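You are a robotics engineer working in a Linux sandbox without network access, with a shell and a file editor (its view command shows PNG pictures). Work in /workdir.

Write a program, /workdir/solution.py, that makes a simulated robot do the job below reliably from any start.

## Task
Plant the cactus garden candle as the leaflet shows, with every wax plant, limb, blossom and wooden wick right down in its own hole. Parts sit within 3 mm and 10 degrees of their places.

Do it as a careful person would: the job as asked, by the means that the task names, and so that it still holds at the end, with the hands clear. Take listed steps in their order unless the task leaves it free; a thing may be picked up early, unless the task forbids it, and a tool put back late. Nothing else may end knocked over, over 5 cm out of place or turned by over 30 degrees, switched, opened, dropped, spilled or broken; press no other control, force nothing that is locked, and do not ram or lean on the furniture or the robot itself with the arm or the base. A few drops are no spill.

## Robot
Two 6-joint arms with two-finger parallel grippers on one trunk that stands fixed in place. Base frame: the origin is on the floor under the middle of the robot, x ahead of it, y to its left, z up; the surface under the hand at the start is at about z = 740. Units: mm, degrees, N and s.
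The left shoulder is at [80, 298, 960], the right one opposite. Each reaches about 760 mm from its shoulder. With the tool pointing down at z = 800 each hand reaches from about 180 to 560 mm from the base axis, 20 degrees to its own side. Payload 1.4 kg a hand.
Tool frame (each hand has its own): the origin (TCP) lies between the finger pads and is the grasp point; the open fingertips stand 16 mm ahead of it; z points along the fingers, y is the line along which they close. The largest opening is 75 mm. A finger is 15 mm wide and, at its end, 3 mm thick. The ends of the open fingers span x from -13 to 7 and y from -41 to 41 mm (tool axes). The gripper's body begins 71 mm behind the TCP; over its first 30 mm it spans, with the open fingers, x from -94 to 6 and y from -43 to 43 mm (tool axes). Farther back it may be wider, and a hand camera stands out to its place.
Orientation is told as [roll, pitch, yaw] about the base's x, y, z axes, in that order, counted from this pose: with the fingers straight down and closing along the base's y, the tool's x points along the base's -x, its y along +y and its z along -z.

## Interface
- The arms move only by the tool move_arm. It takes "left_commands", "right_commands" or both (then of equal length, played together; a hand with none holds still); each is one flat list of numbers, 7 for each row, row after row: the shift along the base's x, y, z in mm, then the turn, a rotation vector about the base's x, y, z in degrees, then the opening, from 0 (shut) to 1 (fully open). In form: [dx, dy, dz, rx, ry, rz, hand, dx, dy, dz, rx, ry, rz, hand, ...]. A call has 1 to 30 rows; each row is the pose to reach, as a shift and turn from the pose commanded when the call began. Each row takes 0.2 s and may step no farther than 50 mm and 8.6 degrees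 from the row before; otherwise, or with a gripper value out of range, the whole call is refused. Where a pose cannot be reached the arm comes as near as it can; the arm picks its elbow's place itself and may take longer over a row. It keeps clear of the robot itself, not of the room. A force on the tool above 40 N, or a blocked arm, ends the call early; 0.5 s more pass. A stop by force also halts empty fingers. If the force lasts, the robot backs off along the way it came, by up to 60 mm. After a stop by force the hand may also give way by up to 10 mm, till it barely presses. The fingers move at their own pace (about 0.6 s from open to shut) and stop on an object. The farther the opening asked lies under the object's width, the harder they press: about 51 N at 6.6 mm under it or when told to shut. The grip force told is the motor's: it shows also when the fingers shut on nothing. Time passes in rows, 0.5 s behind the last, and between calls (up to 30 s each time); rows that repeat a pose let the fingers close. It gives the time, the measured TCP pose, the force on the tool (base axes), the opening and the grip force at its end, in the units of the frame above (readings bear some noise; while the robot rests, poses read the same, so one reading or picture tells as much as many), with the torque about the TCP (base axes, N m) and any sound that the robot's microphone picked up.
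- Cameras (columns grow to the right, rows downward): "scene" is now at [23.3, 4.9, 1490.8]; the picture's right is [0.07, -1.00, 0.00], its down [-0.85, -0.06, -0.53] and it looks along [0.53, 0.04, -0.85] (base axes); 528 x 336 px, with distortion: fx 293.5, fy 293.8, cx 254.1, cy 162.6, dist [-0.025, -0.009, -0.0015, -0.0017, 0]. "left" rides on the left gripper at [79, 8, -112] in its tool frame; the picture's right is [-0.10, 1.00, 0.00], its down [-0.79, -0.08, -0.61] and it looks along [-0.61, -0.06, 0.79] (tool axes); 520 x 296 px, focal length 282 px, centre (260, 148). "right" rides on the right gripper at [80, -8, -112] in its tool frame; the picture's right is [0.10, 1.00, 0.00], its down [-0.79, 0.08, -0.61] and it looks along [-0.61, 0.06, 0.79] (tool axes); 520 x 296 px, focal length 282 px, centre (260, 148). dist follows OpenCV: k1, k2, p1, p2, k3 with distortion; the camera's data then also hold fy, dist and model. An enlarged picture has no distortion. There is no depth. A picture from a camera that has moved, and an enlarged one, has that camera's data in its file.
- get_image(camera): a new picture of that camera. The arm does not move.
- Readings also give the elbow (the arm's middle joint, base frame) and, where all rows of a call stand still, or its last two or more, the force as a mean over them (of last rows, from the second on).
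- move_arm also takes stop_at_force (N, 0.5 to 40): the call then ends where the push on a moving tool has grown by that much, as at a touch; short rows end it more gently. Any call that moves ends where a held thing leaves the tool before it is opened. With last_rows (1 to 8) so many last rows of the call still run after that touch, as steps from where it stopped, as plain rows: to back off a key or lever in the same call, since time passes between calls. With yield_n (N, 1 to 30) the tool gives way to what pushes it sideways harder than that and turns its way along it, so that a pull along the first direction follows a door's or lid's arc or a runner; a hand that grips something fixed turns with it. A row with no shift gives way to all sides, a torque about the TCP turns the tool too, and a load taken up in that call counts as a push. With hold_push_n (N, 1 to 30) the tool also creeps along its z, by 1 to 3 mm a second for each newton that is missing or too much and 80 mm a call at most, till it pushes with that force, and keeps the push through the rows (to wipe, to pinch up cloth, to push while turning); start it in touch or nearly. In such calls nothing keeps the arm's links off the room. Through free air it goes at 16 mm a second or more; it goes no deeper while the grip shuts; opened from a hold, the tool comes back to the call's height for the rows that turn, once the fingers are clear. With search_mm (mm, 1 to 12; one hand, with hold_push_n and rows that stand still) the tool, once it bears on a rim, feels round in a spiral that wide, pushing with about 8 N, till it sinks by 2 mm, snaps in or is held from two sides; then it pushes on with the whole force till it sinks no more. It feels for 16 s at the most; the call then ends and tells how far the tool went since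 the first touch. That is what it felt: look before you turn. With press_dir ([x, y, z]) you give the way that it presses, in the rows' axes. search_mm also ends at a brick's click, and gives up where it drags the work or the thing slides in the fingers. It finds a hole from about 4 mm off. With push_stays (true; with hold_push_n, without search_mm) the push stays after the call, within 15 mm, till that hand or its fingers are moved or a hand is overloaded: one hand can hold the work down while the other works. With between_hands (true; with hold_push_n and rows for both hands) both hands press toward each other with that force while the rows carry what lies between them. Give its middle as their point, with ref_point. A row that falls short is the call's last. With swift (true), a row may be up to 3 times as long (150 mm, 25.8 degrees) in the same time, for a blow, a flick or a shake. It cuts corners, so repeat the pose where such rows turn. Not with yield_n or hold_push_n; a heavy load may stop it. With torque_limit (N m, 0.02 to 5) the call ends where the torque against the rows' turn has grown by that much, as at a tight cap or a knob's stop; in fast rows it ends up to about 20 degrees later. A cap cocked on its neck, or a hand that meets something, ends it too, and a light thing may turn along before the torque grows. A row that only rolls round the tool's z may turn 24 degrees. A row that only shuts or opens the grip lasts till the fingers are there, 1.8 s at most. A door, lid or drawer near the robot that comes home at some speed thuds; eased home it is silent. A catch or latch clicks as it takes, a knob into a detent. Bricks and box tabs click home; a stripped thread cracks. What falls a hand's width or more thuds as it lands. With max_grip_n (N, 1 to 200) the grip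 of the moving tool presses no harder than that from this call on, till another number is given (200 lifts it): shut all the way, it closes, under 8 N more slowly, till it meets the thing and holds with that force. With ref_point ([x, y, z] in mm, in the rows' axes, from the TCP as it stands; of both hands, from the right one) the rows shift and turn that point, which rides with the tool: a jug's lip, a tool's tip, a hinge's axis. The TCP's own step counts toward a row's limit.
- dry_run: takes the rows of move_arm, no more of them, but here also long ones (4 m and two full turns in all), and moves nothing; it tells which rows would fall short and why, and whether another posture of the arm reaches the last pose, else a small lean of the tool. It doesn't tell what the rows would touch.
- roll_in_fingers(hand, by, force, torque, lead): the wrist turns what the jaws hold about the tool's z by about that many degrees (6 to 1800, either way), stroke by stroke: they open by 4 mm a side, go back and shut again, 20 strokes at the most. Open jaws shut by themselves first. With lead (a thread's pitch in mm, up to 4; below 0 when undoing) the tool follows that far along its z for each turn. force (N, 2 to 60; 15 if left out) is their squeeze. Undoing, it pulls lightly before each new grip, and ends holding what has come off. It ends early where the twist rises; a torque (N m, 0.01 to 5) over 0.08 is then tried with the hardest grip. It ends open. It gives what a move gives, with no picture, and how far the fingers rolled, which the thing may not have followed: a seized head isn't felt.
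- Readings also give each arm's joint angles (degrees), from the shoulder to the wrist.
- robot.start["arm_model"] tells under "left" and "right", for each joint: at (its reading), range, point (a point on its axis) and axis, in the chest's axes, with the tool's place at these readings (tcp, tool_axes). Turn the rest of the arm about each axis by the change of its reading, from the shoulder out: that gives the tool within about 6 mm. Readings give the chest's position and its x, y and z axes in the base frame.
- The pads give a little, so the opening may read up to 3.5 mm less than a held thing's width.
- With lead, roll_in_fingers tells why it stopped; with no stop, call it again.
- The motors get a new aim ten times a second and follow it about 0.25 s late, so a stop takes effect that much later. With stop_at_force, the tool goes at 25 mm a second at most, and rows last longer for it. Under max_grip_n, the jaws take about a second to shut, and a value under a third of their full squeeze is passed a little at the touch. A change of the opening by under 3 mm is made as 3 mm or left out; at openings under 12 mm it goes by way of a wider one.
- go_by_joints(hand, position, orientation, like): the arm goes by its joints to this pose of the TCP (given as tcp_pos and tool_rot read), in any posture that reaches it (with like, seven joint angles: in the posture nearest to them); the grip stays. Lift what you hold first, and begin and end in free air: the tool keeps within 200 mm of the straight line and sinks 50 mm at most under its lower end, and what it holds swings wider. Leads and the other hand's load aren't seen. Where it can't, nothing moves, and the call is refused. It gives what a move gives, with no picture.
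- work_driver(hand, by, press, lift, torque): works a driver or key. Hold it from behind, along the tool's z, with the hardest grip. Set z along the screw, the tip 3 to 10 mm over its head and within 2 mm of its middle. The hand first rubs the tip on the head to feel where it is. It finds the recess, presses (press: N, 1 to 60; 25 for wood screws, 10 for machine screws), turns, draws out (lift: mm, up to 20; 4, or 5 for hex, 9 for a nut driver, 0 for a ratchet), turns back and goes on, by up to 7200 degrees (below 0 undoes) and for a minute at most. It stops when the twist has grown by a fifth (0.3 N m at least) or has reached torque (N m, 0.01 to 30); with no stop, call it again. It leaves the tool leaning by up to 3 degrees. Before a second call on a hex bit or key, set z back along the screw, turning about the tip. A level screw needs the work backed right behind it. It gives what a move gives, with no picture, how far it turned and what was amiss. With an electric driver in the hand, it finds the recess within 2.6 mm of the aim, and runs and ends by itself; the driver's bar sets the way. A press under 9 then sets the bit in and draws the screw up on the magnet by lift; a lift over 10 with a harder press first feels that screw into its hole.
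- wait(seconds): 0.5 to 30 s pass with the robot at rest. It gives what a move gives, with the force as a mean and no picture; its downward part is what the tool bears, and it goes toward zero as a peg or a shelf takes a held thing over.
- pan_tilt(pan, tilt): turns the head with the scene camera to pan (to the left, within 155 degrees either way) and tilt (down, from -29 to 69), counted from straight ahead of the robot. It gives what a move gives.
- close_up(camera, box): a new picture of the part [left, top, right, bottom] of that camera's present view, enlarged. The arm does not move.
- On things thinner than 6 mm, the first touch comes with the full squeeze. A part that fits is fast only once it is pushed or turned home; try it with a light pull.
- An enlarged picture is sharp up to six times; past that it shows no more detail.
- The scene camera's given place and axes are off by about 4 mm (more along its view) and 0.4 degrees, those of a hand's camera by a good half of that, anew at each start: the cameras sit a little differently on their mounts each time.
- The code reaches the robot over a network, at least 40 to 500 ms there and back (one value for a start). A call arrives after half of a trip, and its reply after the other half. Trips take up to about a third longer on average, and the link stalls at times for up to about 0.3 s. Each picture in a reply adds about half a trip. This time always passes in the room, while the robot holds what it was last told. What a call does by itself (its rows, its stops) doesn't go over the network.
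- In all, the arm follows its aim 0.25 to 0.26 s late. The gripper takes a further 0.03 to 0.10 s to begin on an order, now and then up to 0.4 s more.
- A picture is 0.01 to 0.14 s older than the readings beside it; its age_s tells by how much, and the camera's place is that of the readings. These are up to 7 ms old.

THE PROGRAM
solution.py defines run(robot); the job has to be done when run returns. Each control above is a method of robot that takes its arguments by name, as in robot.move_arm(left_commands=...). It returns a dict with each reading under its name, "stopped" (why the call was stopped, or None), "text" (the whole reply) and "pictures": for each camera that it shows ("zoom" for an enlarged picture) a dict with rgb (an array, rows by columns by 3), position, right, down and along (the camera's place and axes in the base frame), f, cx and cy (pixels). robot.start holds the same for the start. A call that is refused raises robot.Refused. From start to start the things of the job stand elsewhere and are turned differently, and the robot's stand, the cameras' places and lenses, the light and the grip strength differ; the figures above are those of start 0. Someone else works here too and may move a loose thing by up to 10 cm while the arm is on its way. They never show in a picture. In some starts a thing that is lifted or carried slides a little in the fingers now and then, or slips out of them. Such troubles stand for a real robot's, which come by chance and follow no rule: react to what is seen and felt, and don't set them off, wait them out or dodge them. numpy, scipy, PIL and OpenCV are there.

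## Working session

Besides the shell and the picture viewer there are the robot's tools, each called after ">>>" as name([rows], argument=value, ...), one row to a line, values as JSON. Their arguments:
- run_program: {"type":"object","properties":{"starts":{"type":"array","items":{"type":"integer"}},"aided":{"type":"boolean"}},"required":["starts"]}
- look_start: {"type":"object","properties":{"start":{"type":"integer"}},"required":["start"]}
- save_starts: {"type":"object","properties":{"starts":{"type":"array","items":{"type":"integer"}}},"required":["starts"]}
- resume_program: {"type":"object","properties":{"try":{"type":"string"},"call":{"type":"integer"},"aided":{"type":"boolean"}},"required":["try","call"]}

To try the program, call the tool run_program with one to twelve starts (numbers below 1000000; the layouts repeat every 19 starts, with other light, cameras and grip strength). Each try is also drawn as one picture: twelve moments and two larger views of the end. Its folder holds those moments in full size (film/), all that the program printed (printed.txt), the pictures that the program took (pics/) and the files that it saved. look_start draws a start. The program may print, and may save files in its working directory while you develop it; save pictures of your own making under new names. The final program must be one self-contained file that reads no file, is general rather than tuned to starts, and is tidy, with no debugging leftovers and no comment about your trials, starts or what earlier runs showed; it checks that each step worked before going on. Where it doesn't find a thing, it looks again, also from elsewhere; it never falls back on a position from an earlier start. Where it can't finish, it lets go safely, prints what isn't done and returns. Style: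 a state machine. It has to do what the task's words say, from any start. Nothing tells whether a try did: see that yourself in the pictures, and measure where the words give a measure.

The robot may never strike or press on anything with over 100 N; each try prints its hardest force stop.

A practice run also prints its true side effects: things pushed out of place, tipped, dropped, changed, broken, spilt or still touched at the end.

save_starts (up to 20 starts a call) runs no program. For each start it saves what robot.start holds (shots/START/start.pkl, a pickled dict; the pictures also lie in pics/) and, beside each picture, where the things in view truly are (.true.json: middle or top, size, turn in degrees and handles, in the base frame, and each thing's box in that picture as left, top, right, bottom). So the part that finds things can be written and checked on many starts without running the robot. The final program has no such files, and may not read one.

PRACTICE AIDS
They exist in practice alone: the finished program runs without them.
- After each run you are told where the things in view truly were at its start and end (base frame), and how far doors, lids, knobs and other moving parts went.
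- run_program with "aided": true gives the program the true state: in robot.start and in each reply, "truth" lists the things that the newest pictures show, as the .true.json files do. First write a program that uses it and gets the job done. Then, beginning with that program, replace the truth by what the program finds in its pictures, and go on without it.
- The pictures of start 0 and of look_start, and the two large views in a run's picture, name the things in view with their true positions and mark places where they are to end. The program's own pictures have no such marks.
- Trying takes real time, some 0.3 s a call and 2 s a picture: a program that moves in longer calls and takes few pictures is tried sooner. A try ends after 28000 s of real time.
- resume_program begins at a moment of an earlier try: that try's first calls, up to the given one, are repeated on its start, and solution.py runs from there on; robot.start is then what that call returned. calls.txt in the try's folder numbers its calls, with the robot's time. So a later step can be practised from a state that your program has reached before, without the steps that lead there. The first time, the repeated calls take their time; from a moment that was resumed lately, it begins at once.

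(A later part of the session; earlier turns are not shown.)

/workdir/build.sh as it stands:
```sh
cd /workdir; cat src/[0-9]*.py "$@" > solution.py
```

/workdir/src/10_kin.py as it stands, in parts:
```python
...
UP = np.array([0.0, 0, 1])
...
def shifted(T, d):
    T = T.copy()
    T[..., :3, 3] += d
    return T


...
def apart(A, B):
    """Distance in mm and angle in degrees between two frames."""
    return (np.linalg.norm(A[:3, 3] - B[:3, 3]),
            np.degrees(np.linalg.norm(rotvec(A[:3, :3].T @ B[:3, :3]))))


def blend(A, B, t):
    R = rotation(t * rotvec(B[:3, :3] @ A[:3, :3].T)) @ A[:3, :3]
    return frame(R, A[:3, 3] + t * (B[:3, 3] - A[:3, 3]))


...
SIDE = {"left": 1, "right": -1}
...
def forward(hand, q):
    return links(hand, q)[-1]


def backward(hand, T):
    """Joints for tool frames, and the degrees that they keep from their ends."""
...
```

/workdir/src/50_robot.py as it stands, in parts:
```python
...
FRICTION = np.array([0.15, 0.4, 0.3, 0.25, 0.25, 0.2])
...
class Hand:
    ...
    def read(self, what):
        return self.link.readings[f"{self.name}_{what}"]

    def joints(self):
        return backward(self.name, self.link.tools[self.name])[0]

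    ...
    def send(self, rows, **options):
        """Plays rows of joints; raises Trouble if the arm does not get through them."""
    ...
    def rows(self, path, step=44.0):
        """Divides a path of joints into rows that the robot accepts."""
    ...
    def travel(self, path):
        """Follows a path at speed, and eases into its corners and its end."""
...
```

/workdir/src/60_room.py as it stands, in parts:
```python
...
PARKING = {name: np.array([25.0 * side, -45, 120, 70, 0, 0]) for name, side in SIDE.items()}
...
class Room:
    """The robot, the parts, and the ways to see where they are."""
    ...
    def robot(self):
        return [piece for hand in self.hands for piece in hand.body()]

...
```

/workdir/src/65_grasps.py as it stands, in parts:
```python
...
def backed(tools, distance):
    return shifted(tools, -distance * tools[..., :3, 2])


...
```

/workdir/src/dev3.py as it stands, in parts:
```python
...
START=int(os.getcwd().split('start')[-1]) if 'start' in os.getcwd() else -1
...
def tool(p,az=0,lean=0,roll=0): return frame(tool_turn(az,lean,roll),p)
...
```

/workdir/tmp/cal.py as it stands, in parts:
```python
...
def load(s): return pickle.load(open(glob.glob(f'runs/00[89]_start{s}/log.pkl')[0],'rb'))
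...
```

```bash
cd /workdir; cat src/65_grasps.py src/70_plan.py src/75_goals.py src/dev3.py tmp/e.py tmp/lib.py tmp/p1.py
```

```text
# ------------------------------------------------------------------- grasps
def pinch(z, width, flaw=0.0, yaw=90, tilt=0, x=0.0):
    """A place on a part where the fingers can close: its middle, its line, its width, and what speaks against it."""
    return np.array([x, 0, z]), (axis_turn(2, yaw) @ axis_turn(1, tilt))[:, 0], width, flaw


PEG_PINCH = pinch(-4.5, 6, 1.5)
PINCHES = {
    "large barrel": [pinch(15.5, 49.5, abs(tilt) / 15, tilt=tilt) for tilt in (0, -20, 20, -40, 40)] + [PEG_PINCH],
    "small barrel": [pinch(11.5, 37.2, abs(tilt) / 15, tilt=tilt) for tilt in (0, -20, 20, -40, 40)] + [PEG_PINCH],
    "trunk": ([pinch(z, 25.4, abs(z - 45) / 30, yaw) for z in (7, 12, 28, 42, 51, 56, 63, 71) for yaw in range(0, 180, 30)]
              + [pinch(z, 53.2, 0.8, 0, x=x) for x, z in ((-14, 21), (14, 49))]
              + [pinch(z, 17, 2, yaw, x=x) for x, z in ((-32, 34), (32, 46)) for yaw in range(0, 180, 45)]),
    "large pad": [pinch(z, 14) for z in (18, 31, 44)] + [pinch(z, 48, 0.6, 0) for z in (30, 42)],
    "small pad": ([pinch(z, 10.4, abs(z - 17) / 12, x=0.31 * z) for z in (10, 17, 25)]
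                  + [pinch(z, 24, 0.8, 0, 15, 0.31 * z) for z in (15, 20)]),
    "wick": [pinch(z, width, flaw, yaw) for z in (6, 12, 18) for width, flaw, yaw in ((2, 0, 90), (12, 0.8, 0))],
    "arm": [pinch(z, 17, abs(z - 14) / 15) for z in (6, 13, 19)] + [PEG_PINCH],
    "blossom": [pinch(4.5, 22.5), PEG_PINCH],
    "leafy rosette": [pinch(7.5, 31), PEG_PINCH],
    "pale rosette": [pinch(7.5, 31), PEG_PINCH],
    "plump rosette": [pinch(6.5, 31), PEG_PINCH],
    "rose": [pinch(9.5, 31), PEG_PINCH],
}
# Where a pinch may lie on the finger pads, as x and z of the tool, and what speaks against it.
BITES = [(-1, 7, 0.0), (0, 10, 0.4), (1.5, 11.5, 1.1), (2.5, 12.5, 2.2)]
TAKING, LEAVING, LEAST_OPENING = 7.0, 3.5, 13.0
STANDOFF, LIFT = 38.0, 32.0
CRAMP = np.array([np.inf, 2.5, 1.2, 0.5, 0.0])


def opened(width, more):
    return np.clip(width + more, LEAST_OPENING, FULL_OPENING)


def backed(tools, distance):
    return shifted(tools, -distance * tools[..., :3, 2])


def spins_of(kind):
    return SPINS[36 if SYMMETRY[kind] == 36 else 1]


class Grasps:
    """Frames of the tool in a part's frame, each with the width between the fingers and a cost."""

    def __init__(self, tools, widths, costs):
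        self.tools, self.widths, self.costs = np.array(tools), np.array(widths, float), np.array(costs, float)

    def __len__(self):
        return len(self.costs)

    def dearer(self, more):
        """Those that are still possible with some more cost."""
        costs = self.costs + more
        return Grasps(*(values[np.isfinite(costs)] for values in (self.tools, self.widths, costs)))


@cache
def grasps_of(kind):
    """All grasps of a kind of part, apart from the turns of a round one about its axis."""
    found, body = [], [(solid, np.eye(4)) for solid in SOLIDS[kind]]
    for middle, line, width, flaw in PINCHES[kind]:
        for y in (line,) if SYMMETRY[kind] == 36 else (line, -line):
            z = unit(y * y[2] - UP)
            turns = np.column_stack([np.cross(y, z), y, z]) @ axis_turn(1, np.arange(0, 360, 7.5))
            found += [(frame(R, middle - R @ [x, 0, depth]), width, flaw + risk)
                      for R in turns for x, depth, risk in BITES[:2 if SIZES[kind] > 70 else None]]
    grasps = Grasps(*zip(*found))
    clear = np.ones(len(grasps), bool)
    for more, distance in ((3, 0), (TAKING, 8), (TAKING, 16), (TAKING, 26)):
        points, _ = gripper_points("left", grasps.widths + more)
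        clear &= room_from(apply(backed(grasps.tools, distance), points), 0, body) > 0
    return grasps.dearer(np.where(clear, 0, np.inf))


# ----------------------------------------------------------------- planning
BY_SEAT, BY_HANDOVER = 3.5, 4.5


def strain(q, margin):
    """The cost of postures that come near the ends of the joints."""
    bend = np.abs(q[..., 4])
    return np.where((margin > 3) & (bend < 78), (14 - margin).clip(0) / 5 + (bend - 55).clip(0) / 15, np.inf)


@dataclass
class Way:
    """How a part gets on from a grasp: into a hole, or at the joints `meeting` into a grasp of the other hand."""
    cost: float = np.inf
    hand: Hand = None
    grasp: np.ndarray = None
    width: float = 0.0
    target: np.ndarray = None
    meeting: np.ndarray = None
    next_grasp: np.ndarray = None
    next_width: float = 0.0


class Planner:
    """Finds the cheapest way of one part to one of some poses, each of which has a cost of its own."""

    def __init__(self, room, part, goals):
        self.room, self.part, self.goals = room, part, goals
        self.terrain, self.spins, self.grasps = room.terrain(part), spins_of(part.kind), grasps_of(part.kind)

    def access(self, hand, pose, grasps, more):
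        """The cost of each grasp on the part at a pose, with the way in and out, and the part's best spin for it."""
        poses = pose @ self.spins
        tools, openings = poses @ grasps.tools[:, None], opened(grasps.widths, more)
        costs = strain(*hand.solve(tools))
        g, s = np.nonzero(np.isfinite(costs))
        for rows in np.array_split(np.arange(len(g)), len(g) // 1500 + 1):
            points, needs = gripper_points(hand.name, openings[g[rows]])
            costs[g[rows], s[rows]] += CRAMP[self.terrain.room(apply(tools[g[rows], s[rows]], points), needs)]
        costs += 0.004 * np.abs(hand.solve(tools)[0][..., 4:]).sum(-1)
        costs[np.argsort(np.argsort(costs, axis=1), axis=1) > 2] = np.inf
        for distance, rise in ((STANDOFF, 0), (0, LIFT), (0, 0), (14, 0), (0, 12)):
            g, s = np.nonzero(np.isfinite(costs))
            q, margin = hand.solve(shifted(backed(tools[g, s], distance), rise * UP))
            tiers = hand.room(q, self.terrain, 0, openings[g], [])
            costs[g, s] += 0.15 * (strain(q, margin) + CRAMP[tiers])
        return costs.min(1), poses[costs.argmin(1)]

    def placing(self, hand, grasps, targets):
        """The cost of putting the part down from each grasp, and the pose to put it in."""
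        best, poses = np.full(len(grasps), np.inf), np.zeros((len(grasps), 4, 4))
        for target, extra in targets:
            costs, spun = self.access(hand, shifted(target, 1.5 * UP), grasps, LEAVING)
            better = costs + extra < best
            best[better], poses[better] = costs[better] + extra, shifted(spun[better], -1.5 * UP)
        return best, poses

    def picking(self, hand, pose, grasps):
        """The grasps that can take the part from a pose, turned as they have to be."""
        costs, spun = self.access(hand, pose, grasps, TAKING)
        return Grasps(inverse(pose) @ spun @ grasps.tools, grasps.widths, grasps.costs).dearer(costs)

    def finishing(self, hand, targets):
        return self.grasps.dearer(self.placing(hand, self.grasps, targets)[0])

    def stopovers(self):
        """Seats from which the part can be taken to its goal, with the cost of that."""
        last = {hand: self.finishing(hand, self.goals) for hand in self.room.hands}
        seats = [seat for seat in SEATS[self.part.kind] if self.room.fits(self.part, seat)
                 and (seat[2, 3] < WAX or SYMMETRY[self.part.kind] < 36) and apart(seat, self.part.pose)[0] > 6 * (self.part in self.room.lying())
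                 and all(apart(seat, goal)[0] > 6 for goal, _ in self.goals)]
        seats.sort(key=lambda seat: max(apart(seat, self.room.link.base @ hand.root)[0] for hand in last))
        costs = [min(self.picking(hand, seat, grasps).costs.min(initial=np.inf) for hand, grasps in last.items())
                 for seat in seats[:6]]
        return [(seat, cost + BY_SEAT) for seat, cost in zip(seats, costs) if cost < np.inf]

    def direct(self, hand, held, targets):
        costs, poses = self.placing(hand, held, targets)
        if not np.isfinite(costs).any():
            return Way()
        k = (costs + held.costs).argmin()
        return Way(costs[k] + held.costs[k], hand, held.tools[k], held.widths[k], poses[k])

    def pairs(self, giver, held, taken):
        """Pairs of grasps that leave each other room, cheapest first: their cost, their numbers, and the second one as spun."""
        chance = np.random.default_rng(0)
        i, j = (np.argsort(grasps.costs + chance.random(len(grasps)))[:600] for grasps in (held, taken))
        axes = self.spins[:, :3, :3] @ taken.tools[j, None, :3, 2:3]
        cos = np.einsum("ia,jsa->ijs", held.tools[i, :3, 2], axes[..., 0])
        rank = (held.costs[i, None, None] + taken.costs[j, None] + 3 * chance.random(cos.shape, np.float32)
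                + np.where(cos < 0.55, 2 * cos.clip(0), np.inf))
        a, b, s = np.unravel_index(np.argsort(rank, axis=None)[:min(6000, np.isfinite(rank).sum())], rank.shape)
        i, j, spun = i[a], j[b], self.spins[s] @ taken.tools[j[b]]
        tiers = np.full(len(i), TIERS)
        for one, two in ((0, TAKING), (TAKING, 0)):
            sides = [(giver.name, held.tools[i], held.widths[i] + one), (giver.other.name, spun, taken.widths[j] + two)]
            for (name, tools, openings), (other, frames, gap) in (sides, sides[::-1]):
                for rows in np.array_split(np.flatnonzero(tiers), 6):
                    points, needs = gripper_points(name, openings[rows])
                    X = apply(inverse(frames[rows]) @ tools[rows], points)
                    tiers[rows] = np.minimum(tiers[rows], room_from_gripper(X, np.maximum(needs, 2), other, gap[rows]))
        costs = held.costs[i] + taken.costs[j] + 1.3 * CRAMP[tiers]
        return [(costs[k], i[k], j[k], spun[k]) for k in np.argsort(costs) if tiers[k]]

    def postures(self, hand):
        """Joints and tool frames with which a hand can offer a part in front of the trough."""
        turns = tool_turn(*(grid.ravel() for grid in np.meshgrid(
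            np.arange(-150, 151, 15), np.arange(5, 111, 13), np.arange(-180, 180, 20))))
        places = apply(self.room.link.base, [(x, y, z) for x, z in ((370, 930), (430, 850), (470, 900)) for y in (-70, 0, 70)])
        tools = frame(turns[:, None], places).reshape(-1, 4, 4)
        q, margin = hand.solve(tools)
        costs = np.where(margin > 8, strain(q, margin), np.inf)
        good = np.isfinite(costs)
        costs = costs[good] - 0.2 * np.minimum(hand.marks_in_view(tools[good] @ hand.mount), 3)
        return q[good], tools[good], costs

    def meeting(self, giver, postures, grasp, width, next_grasp, next_width):
        """The cost and the giver's joints of the best posture for a handover."""
        q, tools, costs = postures
        taker, poses = giver.other, tools @ inverse(grasp)
        (at, margin), (before, spare) = (taker.solve(backed(poses @ next_grasp, distance)) for distance in (0, STANDOFF))
        away, rest = giver.solve(backed(tools, STANDOFF))
        costs = costs + strain(at, margin - 4) + 0.3 * strain(before, spare - 2) + 0.3 * strain(away, rest)
        best = np.argsort(costs)[:min(120, np.isfinite(costs).sum())]
        for hand, joints, gap in ((giver, q, width), (taker, at, next_width), (taker, before, next_width), (giver, away, width)):
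            best = best[hand.room(joints[best], self.terrain, 5, opened(gap, TAKING), []) > 1]
        best = best[self.terrain.room(apply(poses[best], PART_CLOUDS[self.part.kind].points), 5) > 2]
        costs[best] -= 0.3 * np.minimum(taker.marks_in_view(taker.cameras(before[best])), 3)
        for k in best[np.argsort(costs[best])][:8]:
            if all(hand.room(joints[k:k + 1], self.terrain, 5, gap, list(zip(LINKS, hand.other.frames(others[k]))))[0] > 1
                   for hand, joints, others, gap in ((taker, at, q, next_width), (giver, q, at, width))):
                return costs[k] + 1.5, q[k]
        return np.inf, None

    def handovers(self, giver, held, taken, count):
        """The cheapest ways to pass the part from some grasps of a hand to some of the other one."""
        if not len(held) or not len(taken):
            return []
        ways, postures, tried = [], self.postures(giver), []
        for cost, i, j, spun in self.pairs(giver, held, taken):
            offset = inverse(held.tools[i]) @ spun
            key = np.r_[offset[:3, :3].ravel(), held.tools[i, 2, :3] * (count > 10)]
            if tried and np.linalg.norm(tried - key, axis=1).min() < 0.25:
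                continue
            tried.append(key)
            more, q = self.meeting(giver, postures, held.tools[i], held.widths[i], spun, taken.widths[j])
            if q is not None:
                ways.append(Way(cost + more + BY_HANDOVER, giver, held.tools[i], held.widths[i], None, q, spun, taken.widths[j]))
            if len(ways) == count or len(tried) == 150:
                break
        return ways

    def best(self, sources):
        """The cheapest way from some grasps of each hand, trying the roundabout ones only if they can pay."""
        def cheapest(ways):
            return min(ways, key=lambda way: way.cost, default=Way())

        sources = {hand: held for hand, held in sources.items() if len(held)}
        least = min((held.costs.min() for held in sources.values()), default=np.inf)
        way, targets = cheapest(self.direct(hand, held, self.goals) for hand, held in sources.items()), self.goals
        if way.cost > least + BY_SEAT + 3:
            targets = self.goals + self.stopovers()
            way = cheapest([way] + [self.direct(hand, held, targets[len(self.goals):]) for hand, held in sources.items()])
        if way.cost > least + BY_HANDOVER + 5:
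            way = cheapest([way] + [found for hand, held in sources.items()
                                    for found in self.handovers(hand, held, self.finishing(hand.other, targets), 6)])
        if way.cost > least + 2 * BY_HANDOVER + 10:
            for hand, held in sources.items():
                back = self.handovers(hand.other, self.grasps, self.finishing(hand, targets), 40)
                between = Grasps([w.grasp for w in back], [w.width for w in back], [w.cost for w in back])
                way = cheapest([way] + self.handovers(hand, held, between, 6))
        return way

    def from_rest(self):
        return self.best({hand: self.picking(hand, self.part.pose, self.grasps) for hand in self.room.hands})

    def from_hand(self, hand):
        return self.best({hand: Grasps([inverse(hand.hold)], [hand.width], [0])})


# ------------------------------------------------------------------ the job
@dataclass
class Goal:
    """A hole that the leaflet shows a part in: in the trough, or on the part of another goal."""
    step: int
    name: str
    place: np.ndarray
    carrier: object = None
    part: Part = None
    failures: int = 0

    def pose(self):
        return self.carrier.part.pose @ self.place if self.carrier else self.place


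def leaflet_goals():
    def in_trough(step, name, hole):
        return Goal(step, name, frame(axis_turn(2, -90), (*TROUGH_HOLES[hole][:2], WAX)))

    def on(carrier, name, x, z, yaw=0):
        return Goal(4, name, frame(axis_turn(2, yaw), (x, 0, z)), carrier)

    barrel, trunk, pad, left_wick, right_wick, small = first = [in_trough(2, name, hole) for name, hole in (
        ("green large barrel", "large barrel"), ("green trunk", "trunk"), ("lime large pad", "large pad"),
        ("brown wick", "left wick"), ("brown wick", "right wick"), ("teal small barrel", "small barrel"))]
    rosettes = [in_trough(3, f"{colour} {kind}", colour + " rosette") for kind, colour in KIT if "rose" in kind]
    return first + rosettes + [on(trunk, "green arm", -32, 41), on(trunk, "green arm", 32, 53),
                               on(pad, "lime small pad", -12.5, 53, 180), on(pad, "lime small pad", 12.5, 53),
                               on(trunk, "yellow blossom", 0, 87), on(barrel, "pink blossom", 0, 38),
                               on(small, "orange blossom", 0, 28)]


import pickle, os, time
np.set_printoptions(precision=2,suppress=True,linewidth=190)
START=int(os.getcwd().split('start')[-1]) if 'start' in os.getcwd() else -1
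CENTRES=[(563,80),(613,-70),(513,80),(613,-20),(513,-70),(563,80),(613,80),(513,30),(563,-20),(513,-20),(613,-20),(613,-20),(513,-120),(563,-20),(613,-20),(563,-120),(563,30),(513,-70),(563,-20)]
C0=np.array([*CENTRES[START%19],0.])
LOG=[]
def pack(v):
    d={k:x for k,x in v.__dict__.items() if k not in('chroma','robot','nearest','plain')}
    if hasattr(v,'robot'): d['robot_poses']=np.array([p for s,p in v.robot])
    return d
def keep(tag,v,**k): LOG.append(dict(tag=tag,v=pack(v) if v is not None else None,**k)); return v
def save(): pickle.dump(LOG,open('log.pkl','wb'))
def tool(p,az=0,lean=0,roll=0): return frame(tool_turn(az,lean,roll),p)
def setup(robot):
    room=Room(robot); t=time.process_time()
    for h in room.hands: h.travel([PARKING[h.name]])
    room.find_board()
    for h in room.hands:
        m=h.mount.copy(); room.calibrate(h); room.go(h,PARKING[h.name])
        pass
    return room
KIND={'large barrel cactus':('large barrel','green'),'small barrel cactus':('small barrel','teal'),'tall cactus trunk':('trunk','green'),'large cactus pad':('large pad','lime'),'small cactus pad':('small pad','lime'),'wooden wick':('wick','brown'),'cactus arm':('arm','green'),
 'purple rosette':('leafy rosette','purple'),'white rosette':('pale rosette','white'),'green rosette':('plump rosette','green'),'blue rosette':('plump rosette','blue'),'red rosette':('rose','red'),'pink blossom':('blossom','pink'),'yellow blossom':('blossom','yellow'),'orange blossom':('blossom','orange')}
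import glob
def start_truth():
    truth=pickle.load(open(glob.glob(f'/workdir/runs/00[89]_start{START%19}/log.pkl')[0],'rb'))[-1]['truth']
    return [t for t in truth if t['name']!='wooden wick']+[dict(name='wooden wick',centre=C0+(-150,y,769),size=[12,2,34],tilt=0,yaw=-90,foot_top_z=[752,786]) for y in (-275,-350)]
def box_centre(p):
    c=np.vstack([s.corners for s in SOLIDS[p.kind]]); return apply(p.pose,(c.min(0)+c.max(0))/2)
def compare(room,truth,loud=False):
    for t in truth:
        if t['name'] not in KIND: continue
        P=[p for p in room.parts if (p.kind,p.colour)==KIND[t['name']] and p.pose is not None]
        X=np.array(t['centre'])-C0
        if not P: print('MISSING',t['name'],X); continue
        p=min(P,key=lambda p:np.linalg.norm(box_centre(p)-X)); d=box_centre(p)-X; tilt=np.degrees(np.arccos(np.clip(p.pose[2,2],-1,1)))
        if loud or np.abs(d).max()>2 or abs(tilt-t['tilt'])>5 or p.merit<0.55: print(t['name'],X,'d',d,'tilt',t['tilt'],'%.0f merit %.2f'%(tilt,p.merit))
def state(room):
    return dict(leaflet=room.leaflet[0][1],base=room.link.base,head=(room.head.calibration.errors,room.head.wide.given),parts=[(p.pose,p.merit) for p in room.parts],
        hands={h.name:dict(e=h.calibration.errors,doubt=h.calibration.doubt,mount=h.mount,given=h.given_mount,aim=h.aim) for h in room.hands})
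REFUSED=[]
def accepts(self,rows):
    R=rows[::-(len(rows) // 30 + 1)][:30][::-1]
    try: text=self.link.call("dry_run", **self.commands(R))['text']
    except self.link.robot.Refused as e: text='fall short REFUSED '+str(e)
    if 'fall short' in text:
        REFUSED.append((self.name,self.aim,np.array(R),text)); pickle.dump(REFUSED,open('refused.pkl','wb'))
    return 'fall short' not in text
Hand.accepts=accepts
def run(robot):
    room=setup(robot); t=time.process_time()
    ident=room.identify
    def logged(colour,X,radius):
        before=set(room.missing()); obs=room.observe; got=[]
        def o(*a,**k): got.extend(obs(*a,**k)); return got
        room.observe=o; ok=ident(colour,X,radius); room.observe=obs
        p=list(before-set(room.missing()))
        if not ok or p[0].merit<0.6 or p[0].colour!=colour:
            print('lead',colour,X,'%.0f'%radius,[(str(q),round(q.merit,2)) for q in p])
            for v in got: keep('lead',v,colour=colour,X=X,radius=radius,found=[(q.kind,q.pose) for q in p])
        return ok
    room.identify=logged
    tl=room.tiles
    def tiles(*a):
        V=tl(*a)
        for v in V: keep('tile',v)
        return V
    room.tiles=tiles
    room.survey(); compare(room,start_truth())
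    pickle.dump(state(room),open('state.pkl','wb'))
    room.park(); room.audit(); print('audit lost',[str(p) for p in room.missing()],'cpu %.0f'%(time.process_time()-t),'t',room.link.readings['t'])
    save()
import pickle,time,sys,glob,re
sys.path.insert(0,'/workdir')
for f in sorted(glob.glob('/workdir/src/[0-9]*.py')): exec(compile(open(f).read(),f,'exec'))
from mont import mont,scatter
np.set_printoptions(precision=2,suppress=True,linewidth=190)
def asview(d):
    v=View.__new__(View); v.cast=0j; v.__dict__.update(d); return v
def loadlog(run):
    L=pickle.load(open(f'/workdir/runs/{run}/log.pkl','rb'))
    for l in L:
        if isinstance(l,dict) and l.get('v'): l['v']=asview(l['v'])
    return L
def rectify(v,F,xr,yr,s=8,grid=5):
    """picture of the plane z=0 of frame F; x right, y up"""
    xs=np.arange(xr[0],xr[1],1/s); ys=np.arange(yr[1],yr[0],-1/s)
    X=np.stack([*np.meshgrid(xs,ys),np.zeros((len(ys),len(xs)))],-1)
    uv=v.project(apply(F,X.reshape(-1,3))).reshape(len(ys),len(xs),2).astype(np.float32)-0.5
    im=cv2.remap(np.ascontiguousarray(v.rgb[...,::-1]),uv,None,cv2.INTER_CUBIC)
    im=(255*(im/255.)**0.7).astype(np.uint8); o=im.copy()
    for x in range(int(np.ceil(xr[0]/grid))*grid,int(xr[1]),grid):
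        c=int((x-xr[0])*s); cv2.line(o,(c,0),(c,len(ys)),(255,0,0),1); cv2.putText(im,str(x),(c+1,10),0,0.35,(0,0,200),1); cv2.putText(o,str(x),(c+1,10),0,0.35,(0,0,200),1)
    for y in range(int(np.ceil(yr[0]/grid))*grid,int(yr[1]),grid):
        r=int((yr[1]-y)*s); cv2.line(o,(0,r),(len(xs),r),(255,0,0),1); cv2.putText(im,str(y),(0,r-1),0,0.35,(0,0,200),1); cv2.putText(o,str(y),(0,r-1),0,0.35,(0,0,200),1)
    return cv2.addWeighted(im,0.7,o,0.3,0)
def draw(v,bodies,col=(0,255,255),im=None,gamma=0.7):
    if im is None: im=np.ascontiguousarray((255*(v.rgb[...,::-1]/255.)**gamma).astype(np.uint8))
    for s,T in bodies:
        uv=v.project(apply(T,s.corners))-0.5
        cv2.polylines(im,[cv2.convexHull((np.clip(uv,-3000,3000)*16).astype(np.int32))],True,col,1,cv2.LINE_AA,4)
    return im
KIND={'large barrel cactus':('large barrel','green'),'small barrel cactus':('small barrel','teal'),'tall cactus trunk':('trunk','green'),'large cactus pad':('large pad','lime'),'small cactus pad':('small pad','lime'),'wooden wick':('wick','brown'),'cactus arm':('arm','green'),
 'purple rosette':('leafy rosette','purple'),'white rosette':('pale rosette','white'),'green rosette':('plump rosette','green'),'blue rosette':('plump rosette','blue'),'red rosette':('rose','red'),'pink blossom':('blossom','pink'),'yellow blossom':('blossom','yellow'),'orange blossom':('blossom','orange')}
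def tint(v,sight,im):
    im=im.copy(); 
    for m,c in ((sight.inside,(255,0,255)),):
        e=m&~morph(m,cv2.MORPH_ERODE,1); im[e]=c
    u=~sight.inside&~sight.outside; im[u]=(im[u]*0.6+np.array([100,0,0])).astype(np.uint8)
    return im
ROBOT_SOLIDS=[s for h in SIDE for s in LINKS+[b for b,_ in gripper(h,np.eye(4),0)]]
_load=loadlog
def loadlog(run):
    L=_load(run)
    for l in L:
        if isinstance(l,dict) and l.get('v') and hasattr(l['v'],'robot_poses'): l['v'].robot=list(zip(ROBOT_SOLIDS,l['v'].robot_poses))
    return L
def crop(im,v,X,r,n=300):
    c=v.project(X); s=v.scale(X); k=n/2/(r*s)
    im=cv2.warpAffine(im,np.array([[k,0,n/2-k*c[0]],[0,k,n/2-k*c[1]]]),(n,n),flags=cv2.INTER_LINEAR)
    return np.ascontiguousarray(im[::-1,::-1]) if v.size[0]==520 else im
def fakeroom(L):
    r=Room.__new__(Room); r.parts=[Part(*e) for e in KIT]; r.hands=[]; r.leaflet=[(LEAFLET[0],L[0]['leaflet'])]; r.wary=False; r.terrains={}
    r.link=type('L',(),{})(); r.link.base=L[0]['base']; return r
def groups(L):
    G={}
    for l in L:
        if l['tag']=='part': G.setdefault(tuple(l['X']),[]).append(l)
    return list(G.values())

class FakeRobot:
    class Refused(Exception): pass
    def __init__(s):
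        s.start=pickle.load(open(glob.glob('/workdir/shots/*/start.pkl')[0],'rb'))
    def dry_run(s,**k): return dict(text='ok')
def stateroom(run,name='state.pkl'):
    S=pickle.load(open(f'/workdir/runs/{run}/{name}','rb')); r=Room(FakeRobot()); r.wary=False
    r.link.base=S['base']; r.leaflet=[(LEAFLET[0],S['leaflet'])]
    for p,(T,m) in zip(r.parts,S['parts']): p.pose,p.merit=T,m
    for h in r.hands:
        d=S['hands'][h.name]; h.calibration.errors=d['e']; h.calibration.doubt=d['doubt']; h.mount=d['mount']; h.given_mount=d['given']; put(h,PARKING[h.name])
    return r
def put(h,q):
    h.aim=np.array(q,float); h.link.tools[h.name]=forward(h.name,h.aim)
    if h.part: h.part.pose=h.tool()@h.hold
exec(open('tmp/lib.py').read())
def runof(k): return sorted(glob.glob(f'runs/02[234]_start{k}/state.pkl'))[-1].split('/')[1]
def lean(T): return np.degrees(np.arccos(-T[2,2]))
def goals_for(part,goal):
    P=goal.pose(); return [(P,0.)]+([(P@SPINS[2][1],7.)] if SYMMETRY[part.kind]==2 else [])
def simulate(k,only=None):
    room=stateroom(runof(k)); goals=leaflet_goals(); out=[]
    for goal in goals:
        t=time.process_time(); cands=[p for p in room.parts if str(p)==goal.name and all(g.part is not p for g in goals)]
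        if only and not re.search(only,goal.name): part=cands[0]; part.pose=goal.pose(); goal.part=part; continue
        ways=[(Planner(room,p,goals_for(p,goal)).from_rest(),p) for p in cands]
        way,part=min(ways,key=lambda e:e[0].cost); txt='%.1f '%way.cost
        for n in range(6):
            if way.hand is None: txt+='FAIL'; break
            h=way.hand
            if h.part is None: txt+='%s%.0f/w%.0f'%(h.name[0].upper(),lean(part.pose@way.grasp),way.width)
            if way.target is not None:
                h.part=None; part.pose=way.target; txt+='>%.0f'%lean(part.pose@way.grasp)
                if apart(part.pose,goal.pose())[0]<3:
                    if SYMMETRY[part.kind]==2 and apart(part.pose,goal.pose())[1]>90: txt+=' flipped'
                    break
                txt+=' seat(%d,%d) '%tuple(part.pose[:2,3]); way=Planner(room,part,goals_for(part,goal)).from_rest()
            else:
                h.part=None; o=h.other; o.part=part; o.hold=inverse(way.next_grasp); o.width=way.next_width; part.pose=h.frames(way.meeting)[-1]@inverse(way.grasp)
                txt+=' PASS w%.0f'%o.width; way=Planner(room,part,goals_for(part,goal)).from_hand(o)
        for h in room.hands: h.part=None
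        part.pose=goal.pose(); goal.part=part
        out.append(f"{goal.name.split(' ',1)[1] if 'ros' not in goal.name and 'bloss' not in goal.name else goal.name.split()[0]}: {txt} [{time.process_time()-t:.0f}s]")
    print(k,'; '.join(out),flush=True)
if __name__=='__main__':
    for k in sys.argv[2:]: simulate(int(k),sys.argv[1])
```

```bash
cd /workdir; cp tmp/e.py tmp/e_survey.py; cat > tmp/e.py <<'EOF'
def run(robot):
    room=Room(robot); rng=np.random.default_rng(START); D=[]
    for h in room.hands: h.travel([PARKING[h.name]])
    h=room.hands[START%2]; s=SIDE[h.name]
    def glide(T,tag,step=4.):
        q0=h.joints(); A=forward(h.name,q0); n=int(apart(A,T)[0]/step)+1
        ts=list((np.arange(n)+1)/n)
        ts=[0]+ts[:-1]+[1-0.5/n,1-0.2/n,1]
        Q=backward(h.name,np.array([blend(A,T,t) for t in ts]))[0]
        d=Q[-1]-q0
        lag=np.where(np.abs(d)>0.03,np.sign(d)*FRICTION,h.aim-q0)
        c0=h.aim.copy(); h.send(h.rows(list(Q+lag)))
        r=h.joints(); D.append((tag,q0,c0,Q[-1],h.aim.copy(),r,apart(forward(h.name,r),T)[0]))
    for k in range(10):
        while True:
            T=tool([rng.uniform(380,680),s*rng.uniform(0,350),900],rng.uniform(-50,50),rng.uniform(0,55),rng.uniform(-60,60))
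            q,m=backward(h.name,np.array([T,backed(T,-38),shifted(T,-30*UP)]))
            if m.min()>8 and np.abs(q[:,4]).max()<60: break
        h.travel([q[0]]); robot.wait(seconds=0.5); h.send([h.aim])
        G=backed(T,-38) if k%2 else shifted(T,-22*UP)
        for i in range(3): glide(G,'long%d'%i)
        for j in range(3):
            G=shifted(G,rng.normal(size=3)*1.2)
            for i in range(2): glide(G,'short%d'%i)
        h.send([h.aim]*3); D.append(('rest',None,None,None,h.aim.copy(),h.joints(),apart(forward(h.name,h.joints()),G)[0]))
    pickle.dump(D,open('glide.pkl','wb'))
    for t in ('long0','long1','long2','short0','short1','rest'):
        e=np.array([d[-1] for d in D if d[0]==t]); print(t,np.percentile(e,[50,90,100]))
EOF
sh build.sh src/dev3.py tmp/e.py
```

```text
(no output)
```

>>> run_program(starts=[0,1])

```text
start 0: the program ran to its end; ended at 204 s after 132 calls; force stops 0; side effects: none; picture: runs/025_start0/film.png
truly, at the start (base frame, mm): large barrel cactus middle [566.0, 277.0, 772.0], turned -113.0 degrees; tall cactus trunk middle [442.0, 317.0, 762.0], turned -179.0 degrees; large cactus pad middle [603.0, -120.0, 785.0], turned 0.0 degrees; cactus arm middle [373.0, -10.0, 769.0], turned -68.0 degrees; cactus arm middle [571.0, -229.0, 769.0], turned 14.0 degrees; small cactus pad middle [508.0, 275.0, 774.0], turned -90.0 degrees; small cactus pad middle [508.0, 350.0, 774.0], turned -90.0 degrees; pink blossom middle [471.0, 361.0, 760.0], turned 155.0 degrees; yellow blossom middle [483.0, -136.0, 760.0], turned 163.0 degrees; orange blossom middle [542.0, -162.0, 760.0], turned 151.0 degrees; purple rosette middle [360.0, -275.0, 763.0], turned 54.0 degrees; green rosette middle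 [419.0, 242.0, 762.0], turned 21.0 degrees; red rosette middle [336.0, 189.0, 754.0], turned 136.0 degrees; blue rosette middle [388.0, 403.0, 762.0], turned -4.0 degrees; white rosette middle [356.0, 80.0, 762.0], turned 33.0 degrees; wooden wick middle [413.0, -195.0, 769.0], turned -90.0 degrees
truly, at the end (base frame, mm): large barrel cactus middle [566.0, 277.0, 772.0], turned -113.0 degrees; tall cactus trunk middle [442.0, 317.0, 762.0], turned -179.0 degrees; large cactus pad middle [603.0, -120.0, 785.0], turned 0.0 degrees; cactus arm middle [373.0, -10.0, 769.0], turned -68.0 degrees; cactus arm middle [571.0, -229.0, 769.0], turned 14.0 degrees; small cactus pad middle [508.0, 275.0, 774.0], turned -90.0 degrees; small cactus pad middle [508.0, 350.0, 774.0], turned -90.0 degrees; pink blossom middle [471.0, 361.0, 760.0], turned 155.0 degrees; yellow blossom middle [483.0, -136.0, 760.0], turned 163.0 degrees; orange blossom middle [542.0, -162.0, 760.0], turned 151.0 degrees; purple rosette middle [360.0, -275.0, 763.0], turned 54.0 degrees; green rosette middle [419.0, 242.0, 762.0], turned 21.0 degrees; red rosette middle [336.0, 189.0, 754.0], turned 136.0 degrees; blue rosette middle [388.0, 403.0, 762.0], turned -4.0 degrees; white rosette middle [356.0, 80.0, 762.0], turned 33.0 degrees; wooden wick middle [413.0, -270.0, 769.0], turned -90.0 degrees
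long0 [1.58 2.78 5.34]
long1 [1.98 2.56 4.12]
long2 [1.04 2.1  4.26]
short0 [1.41 2.91 5.71]
short1 [1.81 2.94 4.11]
rest [2.1  2.87 4.19]

start 1: the program ran to its end; ended at 196 s after 132 calls; force stops 0; side effects: none; picture: runs/025_start1/film.png
truly, at the start (base frame, mm): large barrel cactus middle [619.0, 114.0, 772.0], turned 89.0 degrees; tall cactus trunk middle [621.0, 225.0, 764.0], turned 0.0 degrees; small barrel cactus middle [590.0, 402.0, 759.0], turned 138.0 degrees; cactus arm middle [397.0, -313.0, 769.0], turned -81.0 degrees; cactus arm middle [603.0, -378.0, 769.0], turned -171.0 degrees; small cactus pad middle [558.0, 125.0, 774.0], turned -90.0 degrees; small cactus pad middle [558.0, 200.0, 774.0], turned -90.0 degrees; pink blossom middle [508.0, 231.0, 760.0], turned -109.0 degrees; orange blossom middle [519.0, -350.0, 760.0], turned 123.0 degrees; purple rosette middle [476.0, -218.0, 763.0], turned -139.0 degrees; green rosette middle [469.0, -71.0, 762.0], turned -157.0 degrees; red rosette middle [470.0, 315.0, 763.0], turned -23.0 degrees; blue rosette middle [458.0, 88.0, 762.0], turned -88.0 degrees; white rosette middle [493.0, 33.0, 762.0], turned -71.0 degrees; wooden wick middle [463.0, -345.0, 769.0], turned -90.0 degrees; wooden wick middle [463.0, -420.0, 769.0], turned -90.0 degrees
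truly, at the end (base frame, mm): large barrel cactus middle [619.0, 114.0, 772.0], turned 89.0 degrees; tall cactus trunk middle [621.0, 225.0, 764.0], turned 0.0 degrees; small barrel cactus middle [590.0, 402.0, 759.0], turned 138.0 degrees; large cactus pad middle [653.0, -270.0, 785.0], turned 0.0 degrees; cactus arm middle [397.0, -313.0, 769.0], turned -81.0 degrees; cactus arm middle [603.0, -378.0, 769.0], turned -171.0 degrees; small cactus pad middle [558.0, 125.0, 774.0], turned -90.0 degrees; small cactus pad middle [558.0, 200.0, 774.0], turned -90.0 degrees; pink blossom middle [508.0, 231.0, 760.0], turned -109.0 degrees; yellow blossom middle [558.0, -270.0, 765.0], turned -90.0 degrees; orange blossom middle [519.0, -350.0, 760.0], turned 123.0 degrees; purple rosette middle [476.0, -218.0, 763.0], turned -139.0 degrees; green rosette middle [469.0, -71.0, 762.0], turned -157.0 degrees; red rosette middle [470.0, 315.0, 763.0], turned -23.0 degrees; blue rosette middle [458.0, 88.0, 762.0], turned -88.0 degrees; white rosette middle [493.0, 33.0, 762.0], turned -71.0 degrees
long0 [1.81 2.65 2.71]
long1 [1.69 3.81 3.89]
long2 [1.38 2.85 3.38]
short0 [1.64 2.93 5.76]
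short1 [1.95 3.61 4.1 ]
rest [1.88 3.83 4.02]
```

```bash
cd /workdir; cat > tmp/g.py <<'EOF'
import pickle,numpy as np
np.set_printoptions(precision=2,suppress=True,linewidth=190,floatmode='fixed',sign=' ')
D=pickle.load(open('runs/025_start0/glide.pkl','rb'))
for d in D[:30]:
    tag,q0,c0,g,c,r,e=d
    if q0 is None: print(tag,'c-r',c-r); continue
    print(tag[0]+tag[-1],'want',g-q0,'moved',r-q0,'c-r',c-r)
EOF
python3 tmp/g.py
```

```text
l0 want [-0.31  1.58  3.22 -4.75  0.15 -0.31] moved [-0.27  1.60  3.37 -4.78  0.01 -0.18] c-r [-0.18  0.38  0.15 -0.22  0.39 -0.33]
l1 want [-0.03 -0.02 -0.15  0.03  0.14 -0.13] moved [-0.29  0.43 -0.79  0.22  0.42 -0.26] c-r [ 0.10 -0.08  0.33 -0.41 -0.02 -0.07]
l2 want [ 0.25 -0.45  0.63 -0.19 -0.27  0.13] moved [ 0.34 -0.50  0.69 -0.49 -0.49  0.15] c-r [ 0.06 -0.35  0.24  0.05 -0.04  0.18]
s0 want [ 0.17  0.08  0.09  0.11  0.14  0.23] moved [ 0.29  0.49 -0.05  0.57  0.34  0.52] c-r [ 0.02 -0.00  0.43 -0.21  0.05 -0.09]
s1 want [-0.13 -0.40  0.13 -0.46 -0.20 -0.29] moved [-0.14 -0.21  0.10 -0.50 -0.42 -0.20] c-r [-0.14 -0.59  0.33 -0.21 -0.02 -0.29]
s0 want [ 0.18 -0.11 -0.11  0.09  0.18  0.07] moved [ 0.21 -0.10 -0.36  0.35  0.37  0.21] c-r [ 0.12 -0.41 -0.05 -0.01  0.06  0.06]
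s1 want [-0.03 -0.01  0.25 -0.26 -0.19 -0.14] moved [ 0.02 -0.31  0.47 -0.43 -0.33 -0.07] c-r [ 0.07 -0.10  0.08 -0.07 -0.11 -0.27]
s0 want [-0.22  0.16  0.12 -0.01  0.18 -0.23] moved [-0.28  0.25  0.33 -0.19  0.42  0.00] c-r [-0.09  0.31  0.08  0.10  0.01 -0.44]
s1 want [ 0.06 -0.09 -0.22  0.18 -0.24 -0.24] moved [ 0.17 -0.09 -0.71  0.63 -0.36 -0.02] c-r [ 0.04 -0.39  0.20 -0.20 -0.13 -0.42]
rest c-r [ 0.04 -0.41  0.24 -0.23 -0.13 -0.42]
l0 want [ 1.81  7.42 -5.19 -2.77 -1.20  1.53] moved [ 1.92  7.65 -5.43 -2.57 -1.08  1.53] c-r [ 0.04  0.17 -0.06 -0.44 -0.36  0.20]
l1 want [-0.11 -0.23  0.24 -0.19 -0.11  0.00] moved [-0.31 -0.27  0.41 -0.31 -0.32  0.25] c-r [ 0.05 -0.36  0.13 -0.13 -0.04 -0.04]
l2 want [ 0.20  0.04 -0.17  0.12  0.21 -0.25] moved [ 0.29  0.16 -0.34  0.14  0.27 -0.26] c-r [ 0.06  0.28 -0.13  0.23  0.19 -0.19]
s0 want [-0.14  0.16 -0.77  0.65 -0.02 -0.03] moved [-0.21  0.19 -0.71  0.55  0.08 -0.08] c-r [-0.08  0.37 -0.36  0.35  0.09 -0.13]
s1 want [ 0.07 -0.03 -0.06  0.10 -0.10  0.05] moved [ 0.17 -0.09 -0.88  1.08 -0.09  0.07] c-r [ 0.05 -0.34  0.52 -0.72 -0.26  0.18]
s0 want [ 0.10  0.21  0.49 -0.85 -0.15  0.13] moved [ 0.05  0.42  0.37 -0.52  0.07  0.07] c-r [ 0.20  0.19  0.42 -0.59 -0.47  0.26]
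s1 want [ 0.05 -0.21  0.12 -0.34 -0.22  0.06] moved [ 0.18 -0.15  0.29 -0.33 -0.38  0.32] c-r [ 0.02 -0.45  0.13 -0.25 -0.09 -0.06]
s0 want [ 0.04 -0.52  0.04  0.21  0.04 -0.13] moved [ 0.18 -0.61  0.47  0.39  0.15 -0.10] c-r [ 0.01 -0.31 -0.12  0.06  0.13 -0.23]
s1 want [-0.14  0.09 -0.42 -0.19 -0.12 -0.03] moved [-0.16  0.11 -0.60 -0.41 -0.55 -0.07] c-r [-0.13  0.38 -0.12 -0.03  0.18 -0.17]
rest c-r [-0.15  0.30  0.01 -0.17  0.09 -0.15]
l0 want [ 0.05  1.15  3.48 -4.59 -0.12 -0.32] moved [ 0.00  1.39  3.48 -4.52  0.01 -0.29] c-r [ 0.20  0.15  0.30 -0.32 -0.39 -0.23]
l1 want [ 0.05 -0.25  0.00 -0.07 -0.14 -0.03] moved [ 0.20 -0.30  0.35 -0.20 -0.22 -0.11] c-r [ 0.00 -0.35 -0.04 -0.12 -0.17 -0.12]
l2 want [-0.15  0.05 -0.35  0.13  0.08  0.08] moved [-0.21  0.47 -0.83  0.69  0.24  0.20] c-r [-0.09 -0.02  0.19 -0.31  0.09  0.08]
s0 want [-0.17 -0.26  0.14 -0.35 -0.12 -0.36] moved [-0.22 -0.16  0.22 -0.29 -0.23 -0.13] c-r [-0.10 -0.50  0.23 -0.31 -0.13 -0.42]
s1 want [ 0.05 -0.10 -0.07 -0.06  0.12 -0.22] moved [ 0.15 -0.11 -0.41  0.03  0.15 -0.26] c-r [ 0.05 -0.38  0.04 -0.34  0.21 -0.17]
s0 want [ 0.04  0.21  0.43 -0.39 -0.06  0.18] moved [ 0.09  0.28  0.58 -0.67 -0.10  0.19] c-r [ 0.10  0.33  0.14  0.04 -0.22  0.19]
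s1 want [-0.05 -0.07 -0.16  0.29  0.03 -0.01] moved [-0.19 -0.16 -0.53  0.62  0.16  0.22] c-r [-0.01 -0.31  0.07 -0.09  0.13 -0.05]
s0 want [ 0.04  0.06  0.76 -0.68 -0.10 -0.33] moved [ 0.22  0.53  0.41 -0.42 -0.48 -0.18] c-r [-0.03 -0.08  0.65 -0.51  0.13 -0.35]
s1 want [-0.18 -0.48  0.35 -0.26  0.38 -0.15] moved [-0.29 -0.00  0.05  0.07  0.54 -0.07] c-r [-0.04 -0.87  0.60 -0.58  0.08 -0.28]
rest c-r [-0.04 -0.88  0.64 -0.61  0.08 -0.28]
```

```bash
cd /workdir; cat > tmp/e.py <<'EOF'
def run(robot):
    room=Room(robot); rng=np.random.default_rng(START); D=[]
    for h in room.hands: h.travel([PARKING[h.name]])
    h=room.hands[START%2]; s=SIDE[h.name]
    def J():
        a=np.array(h.read('joint angles')); return a
    for k in range(8):
        while True:
            T=tool([rng.uniform(380,680),s*rng.uniform(0,350),920],rng.uniform(-50,50),rng.uniform(0,55),rng.uniform(-60,60))
            q,m=backward(h.name,T)
            if m>14 and np.abs(q[4])<55: break
        h.travel([q]); h.send([h.aim]*3)
        for rep in range(3):
          for rate in (0.03,0.06,0.12,0.25):
            d=rng.choice([-1,1],6); n=int(rng.uniform(1.0,1.5)/rate) if rate>0.05 else 30
            if rate<0.05: h.send([h.aim+d*0.15*(i+1) for i in range(4)])
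            h.send([h.aim+d*rate*(i+1) for i in range(n)])
            D.append(('ramp',k,rate,d,h.aim-h.joints()))
        if k<2:
            d=rng.choice([-1,1],6); q0=h.joints()
            for i in range(30):
                h.send([h.aim+d*0.06]); D.append(('step',k,(h.aim-q0)*d,(h.joints()-q0)*d))
    pickle.dump(D,open('glide.pkl','wb'))
EOF
sh build.sh src/dev3.py tmp/e.py
```

```text
(no output)
```

>>> run_program(starts=[0])

```text
start 0: the program ran to its end; ended at 488 s after 198 calls; force stops 0; side effects: none; picture: runs/026_start0/film.png
truly, at the start (base frame, mm): large barrel cactus middle [566.0, 277.0, 772.0], turned -113.0 degrees; tall cactus trunk middle [442.0, 317.0, 762.0], turned -179.0 degrees; large cactus pad middle [603.0, -120.0, 785.0], turned 0.0 degrees; cactus arm middle [373.0, -10.0, 769.0], turned -68.0 degrees; cactus arm middle [571.0, -229.0, 769.0], turned 14.0 degrees; small cactus pad middle [508.0, 275.0, 774.0], turned -90.0 degrees; small cactus pad middle [508.0, 350.0, 774.0], turned -90.0 degrees; pink blossom middle [471.0, 361.0, 760.0], turned 155.0 degrees; yellow blossom middle [483.0, -136.0, 760.0], turned 163.0 degrees; orange blossom middle [542.0, -162.0, 760.0], turned 151.0 degrees; purple rosette middle [360.0, -275.0, 763.0], turned 54.0 degrees; green rosette middle [419.0, 242.0, 762.0], turned 21.0 degrees; red rosette middle [336.0, 189.0, 754.0], turned 136.0 degrees; blue rosette middle [388.0, 403.0, 762.0], turned -4.0 degrees; white rosette middle [356.0, 80.0, 762.0], turned 33.0 degrees; wooden wick middle [413.0, -195.0, 769.0], turned -90.0 degrees
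truly, at the end (base frame, mm): large barrel cactus middle [566.0, 277.0, 772.0], turned -113.0 degrees; tall cactus trunk middle [440.0, 317.0, 762.0], turned -179.0 degrees; small barrel cactus middle [621.0, 489.0, 758.0], turned 138.0 degrees; large cactus pad middle [603.0, -120.0, 785.0], turned 0.0 degrees; cactus arm middle [373.0, -10.0, 769.0], turned -68.0 degrees; cactus arm middle [571.0, -229.0, 769.0], turned 14.0 degrees; small cactus pad middle [508.0, 275.0, 774.0], turned -90.0 degrees; small cactus pad middle [508.0, 350.0, 774.0], turned -90.0 degrees; yellow blossom middle [483.0, -136.0, 760.0], turned 163.0 degrees; orange blossom middle [542.0, -162.0, 760.0], turned 151.0 degrees; purple rosette middle [360.0, -275.0, 763.0], turned 54.0 degrees; green rosette middle [419.0, 242.0, 762.0], turned 21.0 degrees; red rosette middle [336.0, 189.0, 754.0], turned 136.0 degrees; blue rosette middle [388.0, 403.0, 762.0], turned -4.0 degrees; white rosette middle [356.0, 80.0, 762.0], turned 33.0 degrees; wooden wick middle [413.0, -270.0, 769.0], turned -90.0 degrees
```

```bash
cd /workdir; cat > tmp/g.py <<'EOF'
import pickle,numpy as np
np.set_printoptions(precision=2,suppress=True,linewidth=190,floatmode='fixed',sign=' ')
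D=pickle.load(open('runs/026_start0/glide.pkl','rb'))
for rate in (0.03,0.06,0.12,0.25):
    d=np.array([x[3] for x in D if x[0]=='ramp' and x[2]==rate]); e=np.array([x[4] for x in D if x[0]=='ramp' and x[2]==rate])
    print(rate,'mean',(e*d).mean(0),'sd',(e*d).std(0),'bias',(e-d*(e*d).mean(0)).mean(0))
for x in [x for x in D if x[0]=='step'][:30]: print(x[2],x[3])
EOF
python3 tmp/g.py
```

```text
0.03 mean [ 0.13  0.45 -0.09  0.22  0.29  0.07] sd [ 0.30  0.75  0.50  0.46  0.78  0.30] bias [ 0.20  0.09  0.07 -0.17  0.10  0.09]
0.06 mean [ 0.25  0.45 -0.02  0.06  0.37  0.06] sd [ 0.32  0.86  0.49  0.62  1.09  0.43] bias [ 0.14  0.13  0.21 -0.30  0.09  0.15]
0.12 mean [ 0.22  0.48  0.04  0.32  0.02  0.06] sd [ 0.35  0.95  0.48  0.71  1.32  0.46] bias [ 0.18  0.15  0.16 -0.21  0.30  0.11]
0.25 mean [ 0.12  0.34  0.23 -0.10  0.01  0.29] sd [ 0.24  1.11  0.53  0.41  1.11  0.42] bias [ 0.17  0.31  0.14 -0.10  0.30  0.13]
[ 0.22 -0.41  0.41  0.12  0.19  0.23] [ 0.11 -0.03  0.21  0.19 -0.04  0.10]
[ 0.28 -0.35  0.47  0.18  0.25  0.29] [-0.02 -0.00  0.14  0.02  0.21  0.16]
[ 0.34 -0.29  0.53  0.24  0.31  0.35] [ 0.15  0.03  0.17  0.12  0.15  0.32]
[ 0.40 -0.23  0.59  0.30  0.37  0.41] [ 0.21 -0.05  0.33  0.29  0.24  0.37]
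[ 0.46 -0.17  0.65  0.36  0.43  0.47] [ 0.38 -0.05  0.54  0.34  0.14  0.52]
[ 0.52 -0.11  0.71  0.42  0.49  0.53] [ 0.29 -0.01  0.73  0.42  0.48  0.60]
[ 0.58 -0.05  0.77  0.48  0.55  0.59] [ 0.47 -0.02  0.79  0.56  0.50  0.59]
[ 0.64  0.01  0.83  0.54  0.61  0.65] [ 0.48  0.04  0.77  0.60  0.56  0.69]
[ 0.70  0.07  0.89  0.60  0.67  0.71] [ 0.73 -0.02  1.14  0.86  0.45  0.93]
[ 0.76  0.13  0.95  0.66  0.73  0.77] [ 0.72 -0.02  1.16  0.88  0.46  0.91]
[ 0.82  0.19  1.01  0.72  0.79  0.83] [ 0.66 -0.02  1.26  1.03  0.85  0.95]
[ 0.88  0.25  1.07  0.78  0.85  0.89] [ 0.68 -0.03  1.24  1.02  0.75  0.97]
[ 0.94  0.31  1.13  0.84  0.91  0.95] [ 0.88  0.25  1.06  0.77  0.78  0.76]
[ 1.00  0.37  1.19  0.90  0.97  1.01] [ 0.85  0.30  0.94  0.61  0.77  0.73]
[ 1.06  0.43  1.25  0.96  1.03  1.07] [ 0.79  0.32  1.27  1.02  1.13  0.86]
[ 1.12  0.49  1.31  1.02  1.09  1.13] [ 0.97  0.28  1.54  1.17  1.09  0.92]
[ 1.18  0.55  1.37  1.08  1.15  1.19] [ 0.97  0.29  1.55  1.19  1.09  0.92]
[ 1.24  0.61  1.43  1.14  1.21  1.25] [ 0.96  0.50  1.49  1.15  1.02  0.99]
[ 1.30  0.67  1.49  1.20  1.27  1.31] [ 1.21  0.55  1.32  1.04  1.07  1.14]
[ 1.36  0.73  1.55  1.26  1.33  1.37] [ 1.16  0.62  1.48  1.41  1.51  1.09]
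[ 1.42  0.79  1.61  1.32  1.39  1.43] [ 1.20  0.58  1.72  1.52  1.48  1.12]
[ 1.48  0.85  1.67  1.38  1.45  1.49] [ 1.24  0.59  1.83  1.55  1.45  1.15]
[ 1.54  0.91  1.73  1.44  1.51  1.55] [ 1.44  0.77  1.63  1.24  1.37  1.23]
[ 1.60  0.97  1.79  1.50  1.57  1.61] [ 1.46  0.76  1.62  1.22  1.46  1.25]
[ 1.66  1.03  1.85  1.56  1.63  1.67] [ 1.50  0.84  1.78  1.64  1.68  1.29]
[ 1.72  1.09  1.91  1.62  1.69  1.73] [ 1.54  0.77  1.94  1.62  1.75  1.32]
[ 1.78  1.15  1.97  1.68  1.75  1.79] [ 1.53  0.91  1.89  1.61  1.73  1.31]
[ 1.84  1.21  2.03  1.74  1.81  1.85] [ 1.54  0.83  2.17  1.81  1.73  1.31]
[ 1.90  1.27  2.09  1.80  1.87  1.91] [ 1.59  1.11  1.98  1.57  2.03  1.43]
[ 1.96  1.33  2.15  1.86  1.93  1.97] [ 1.66  1.16  1.94  1.69  2.02  1.50]
```

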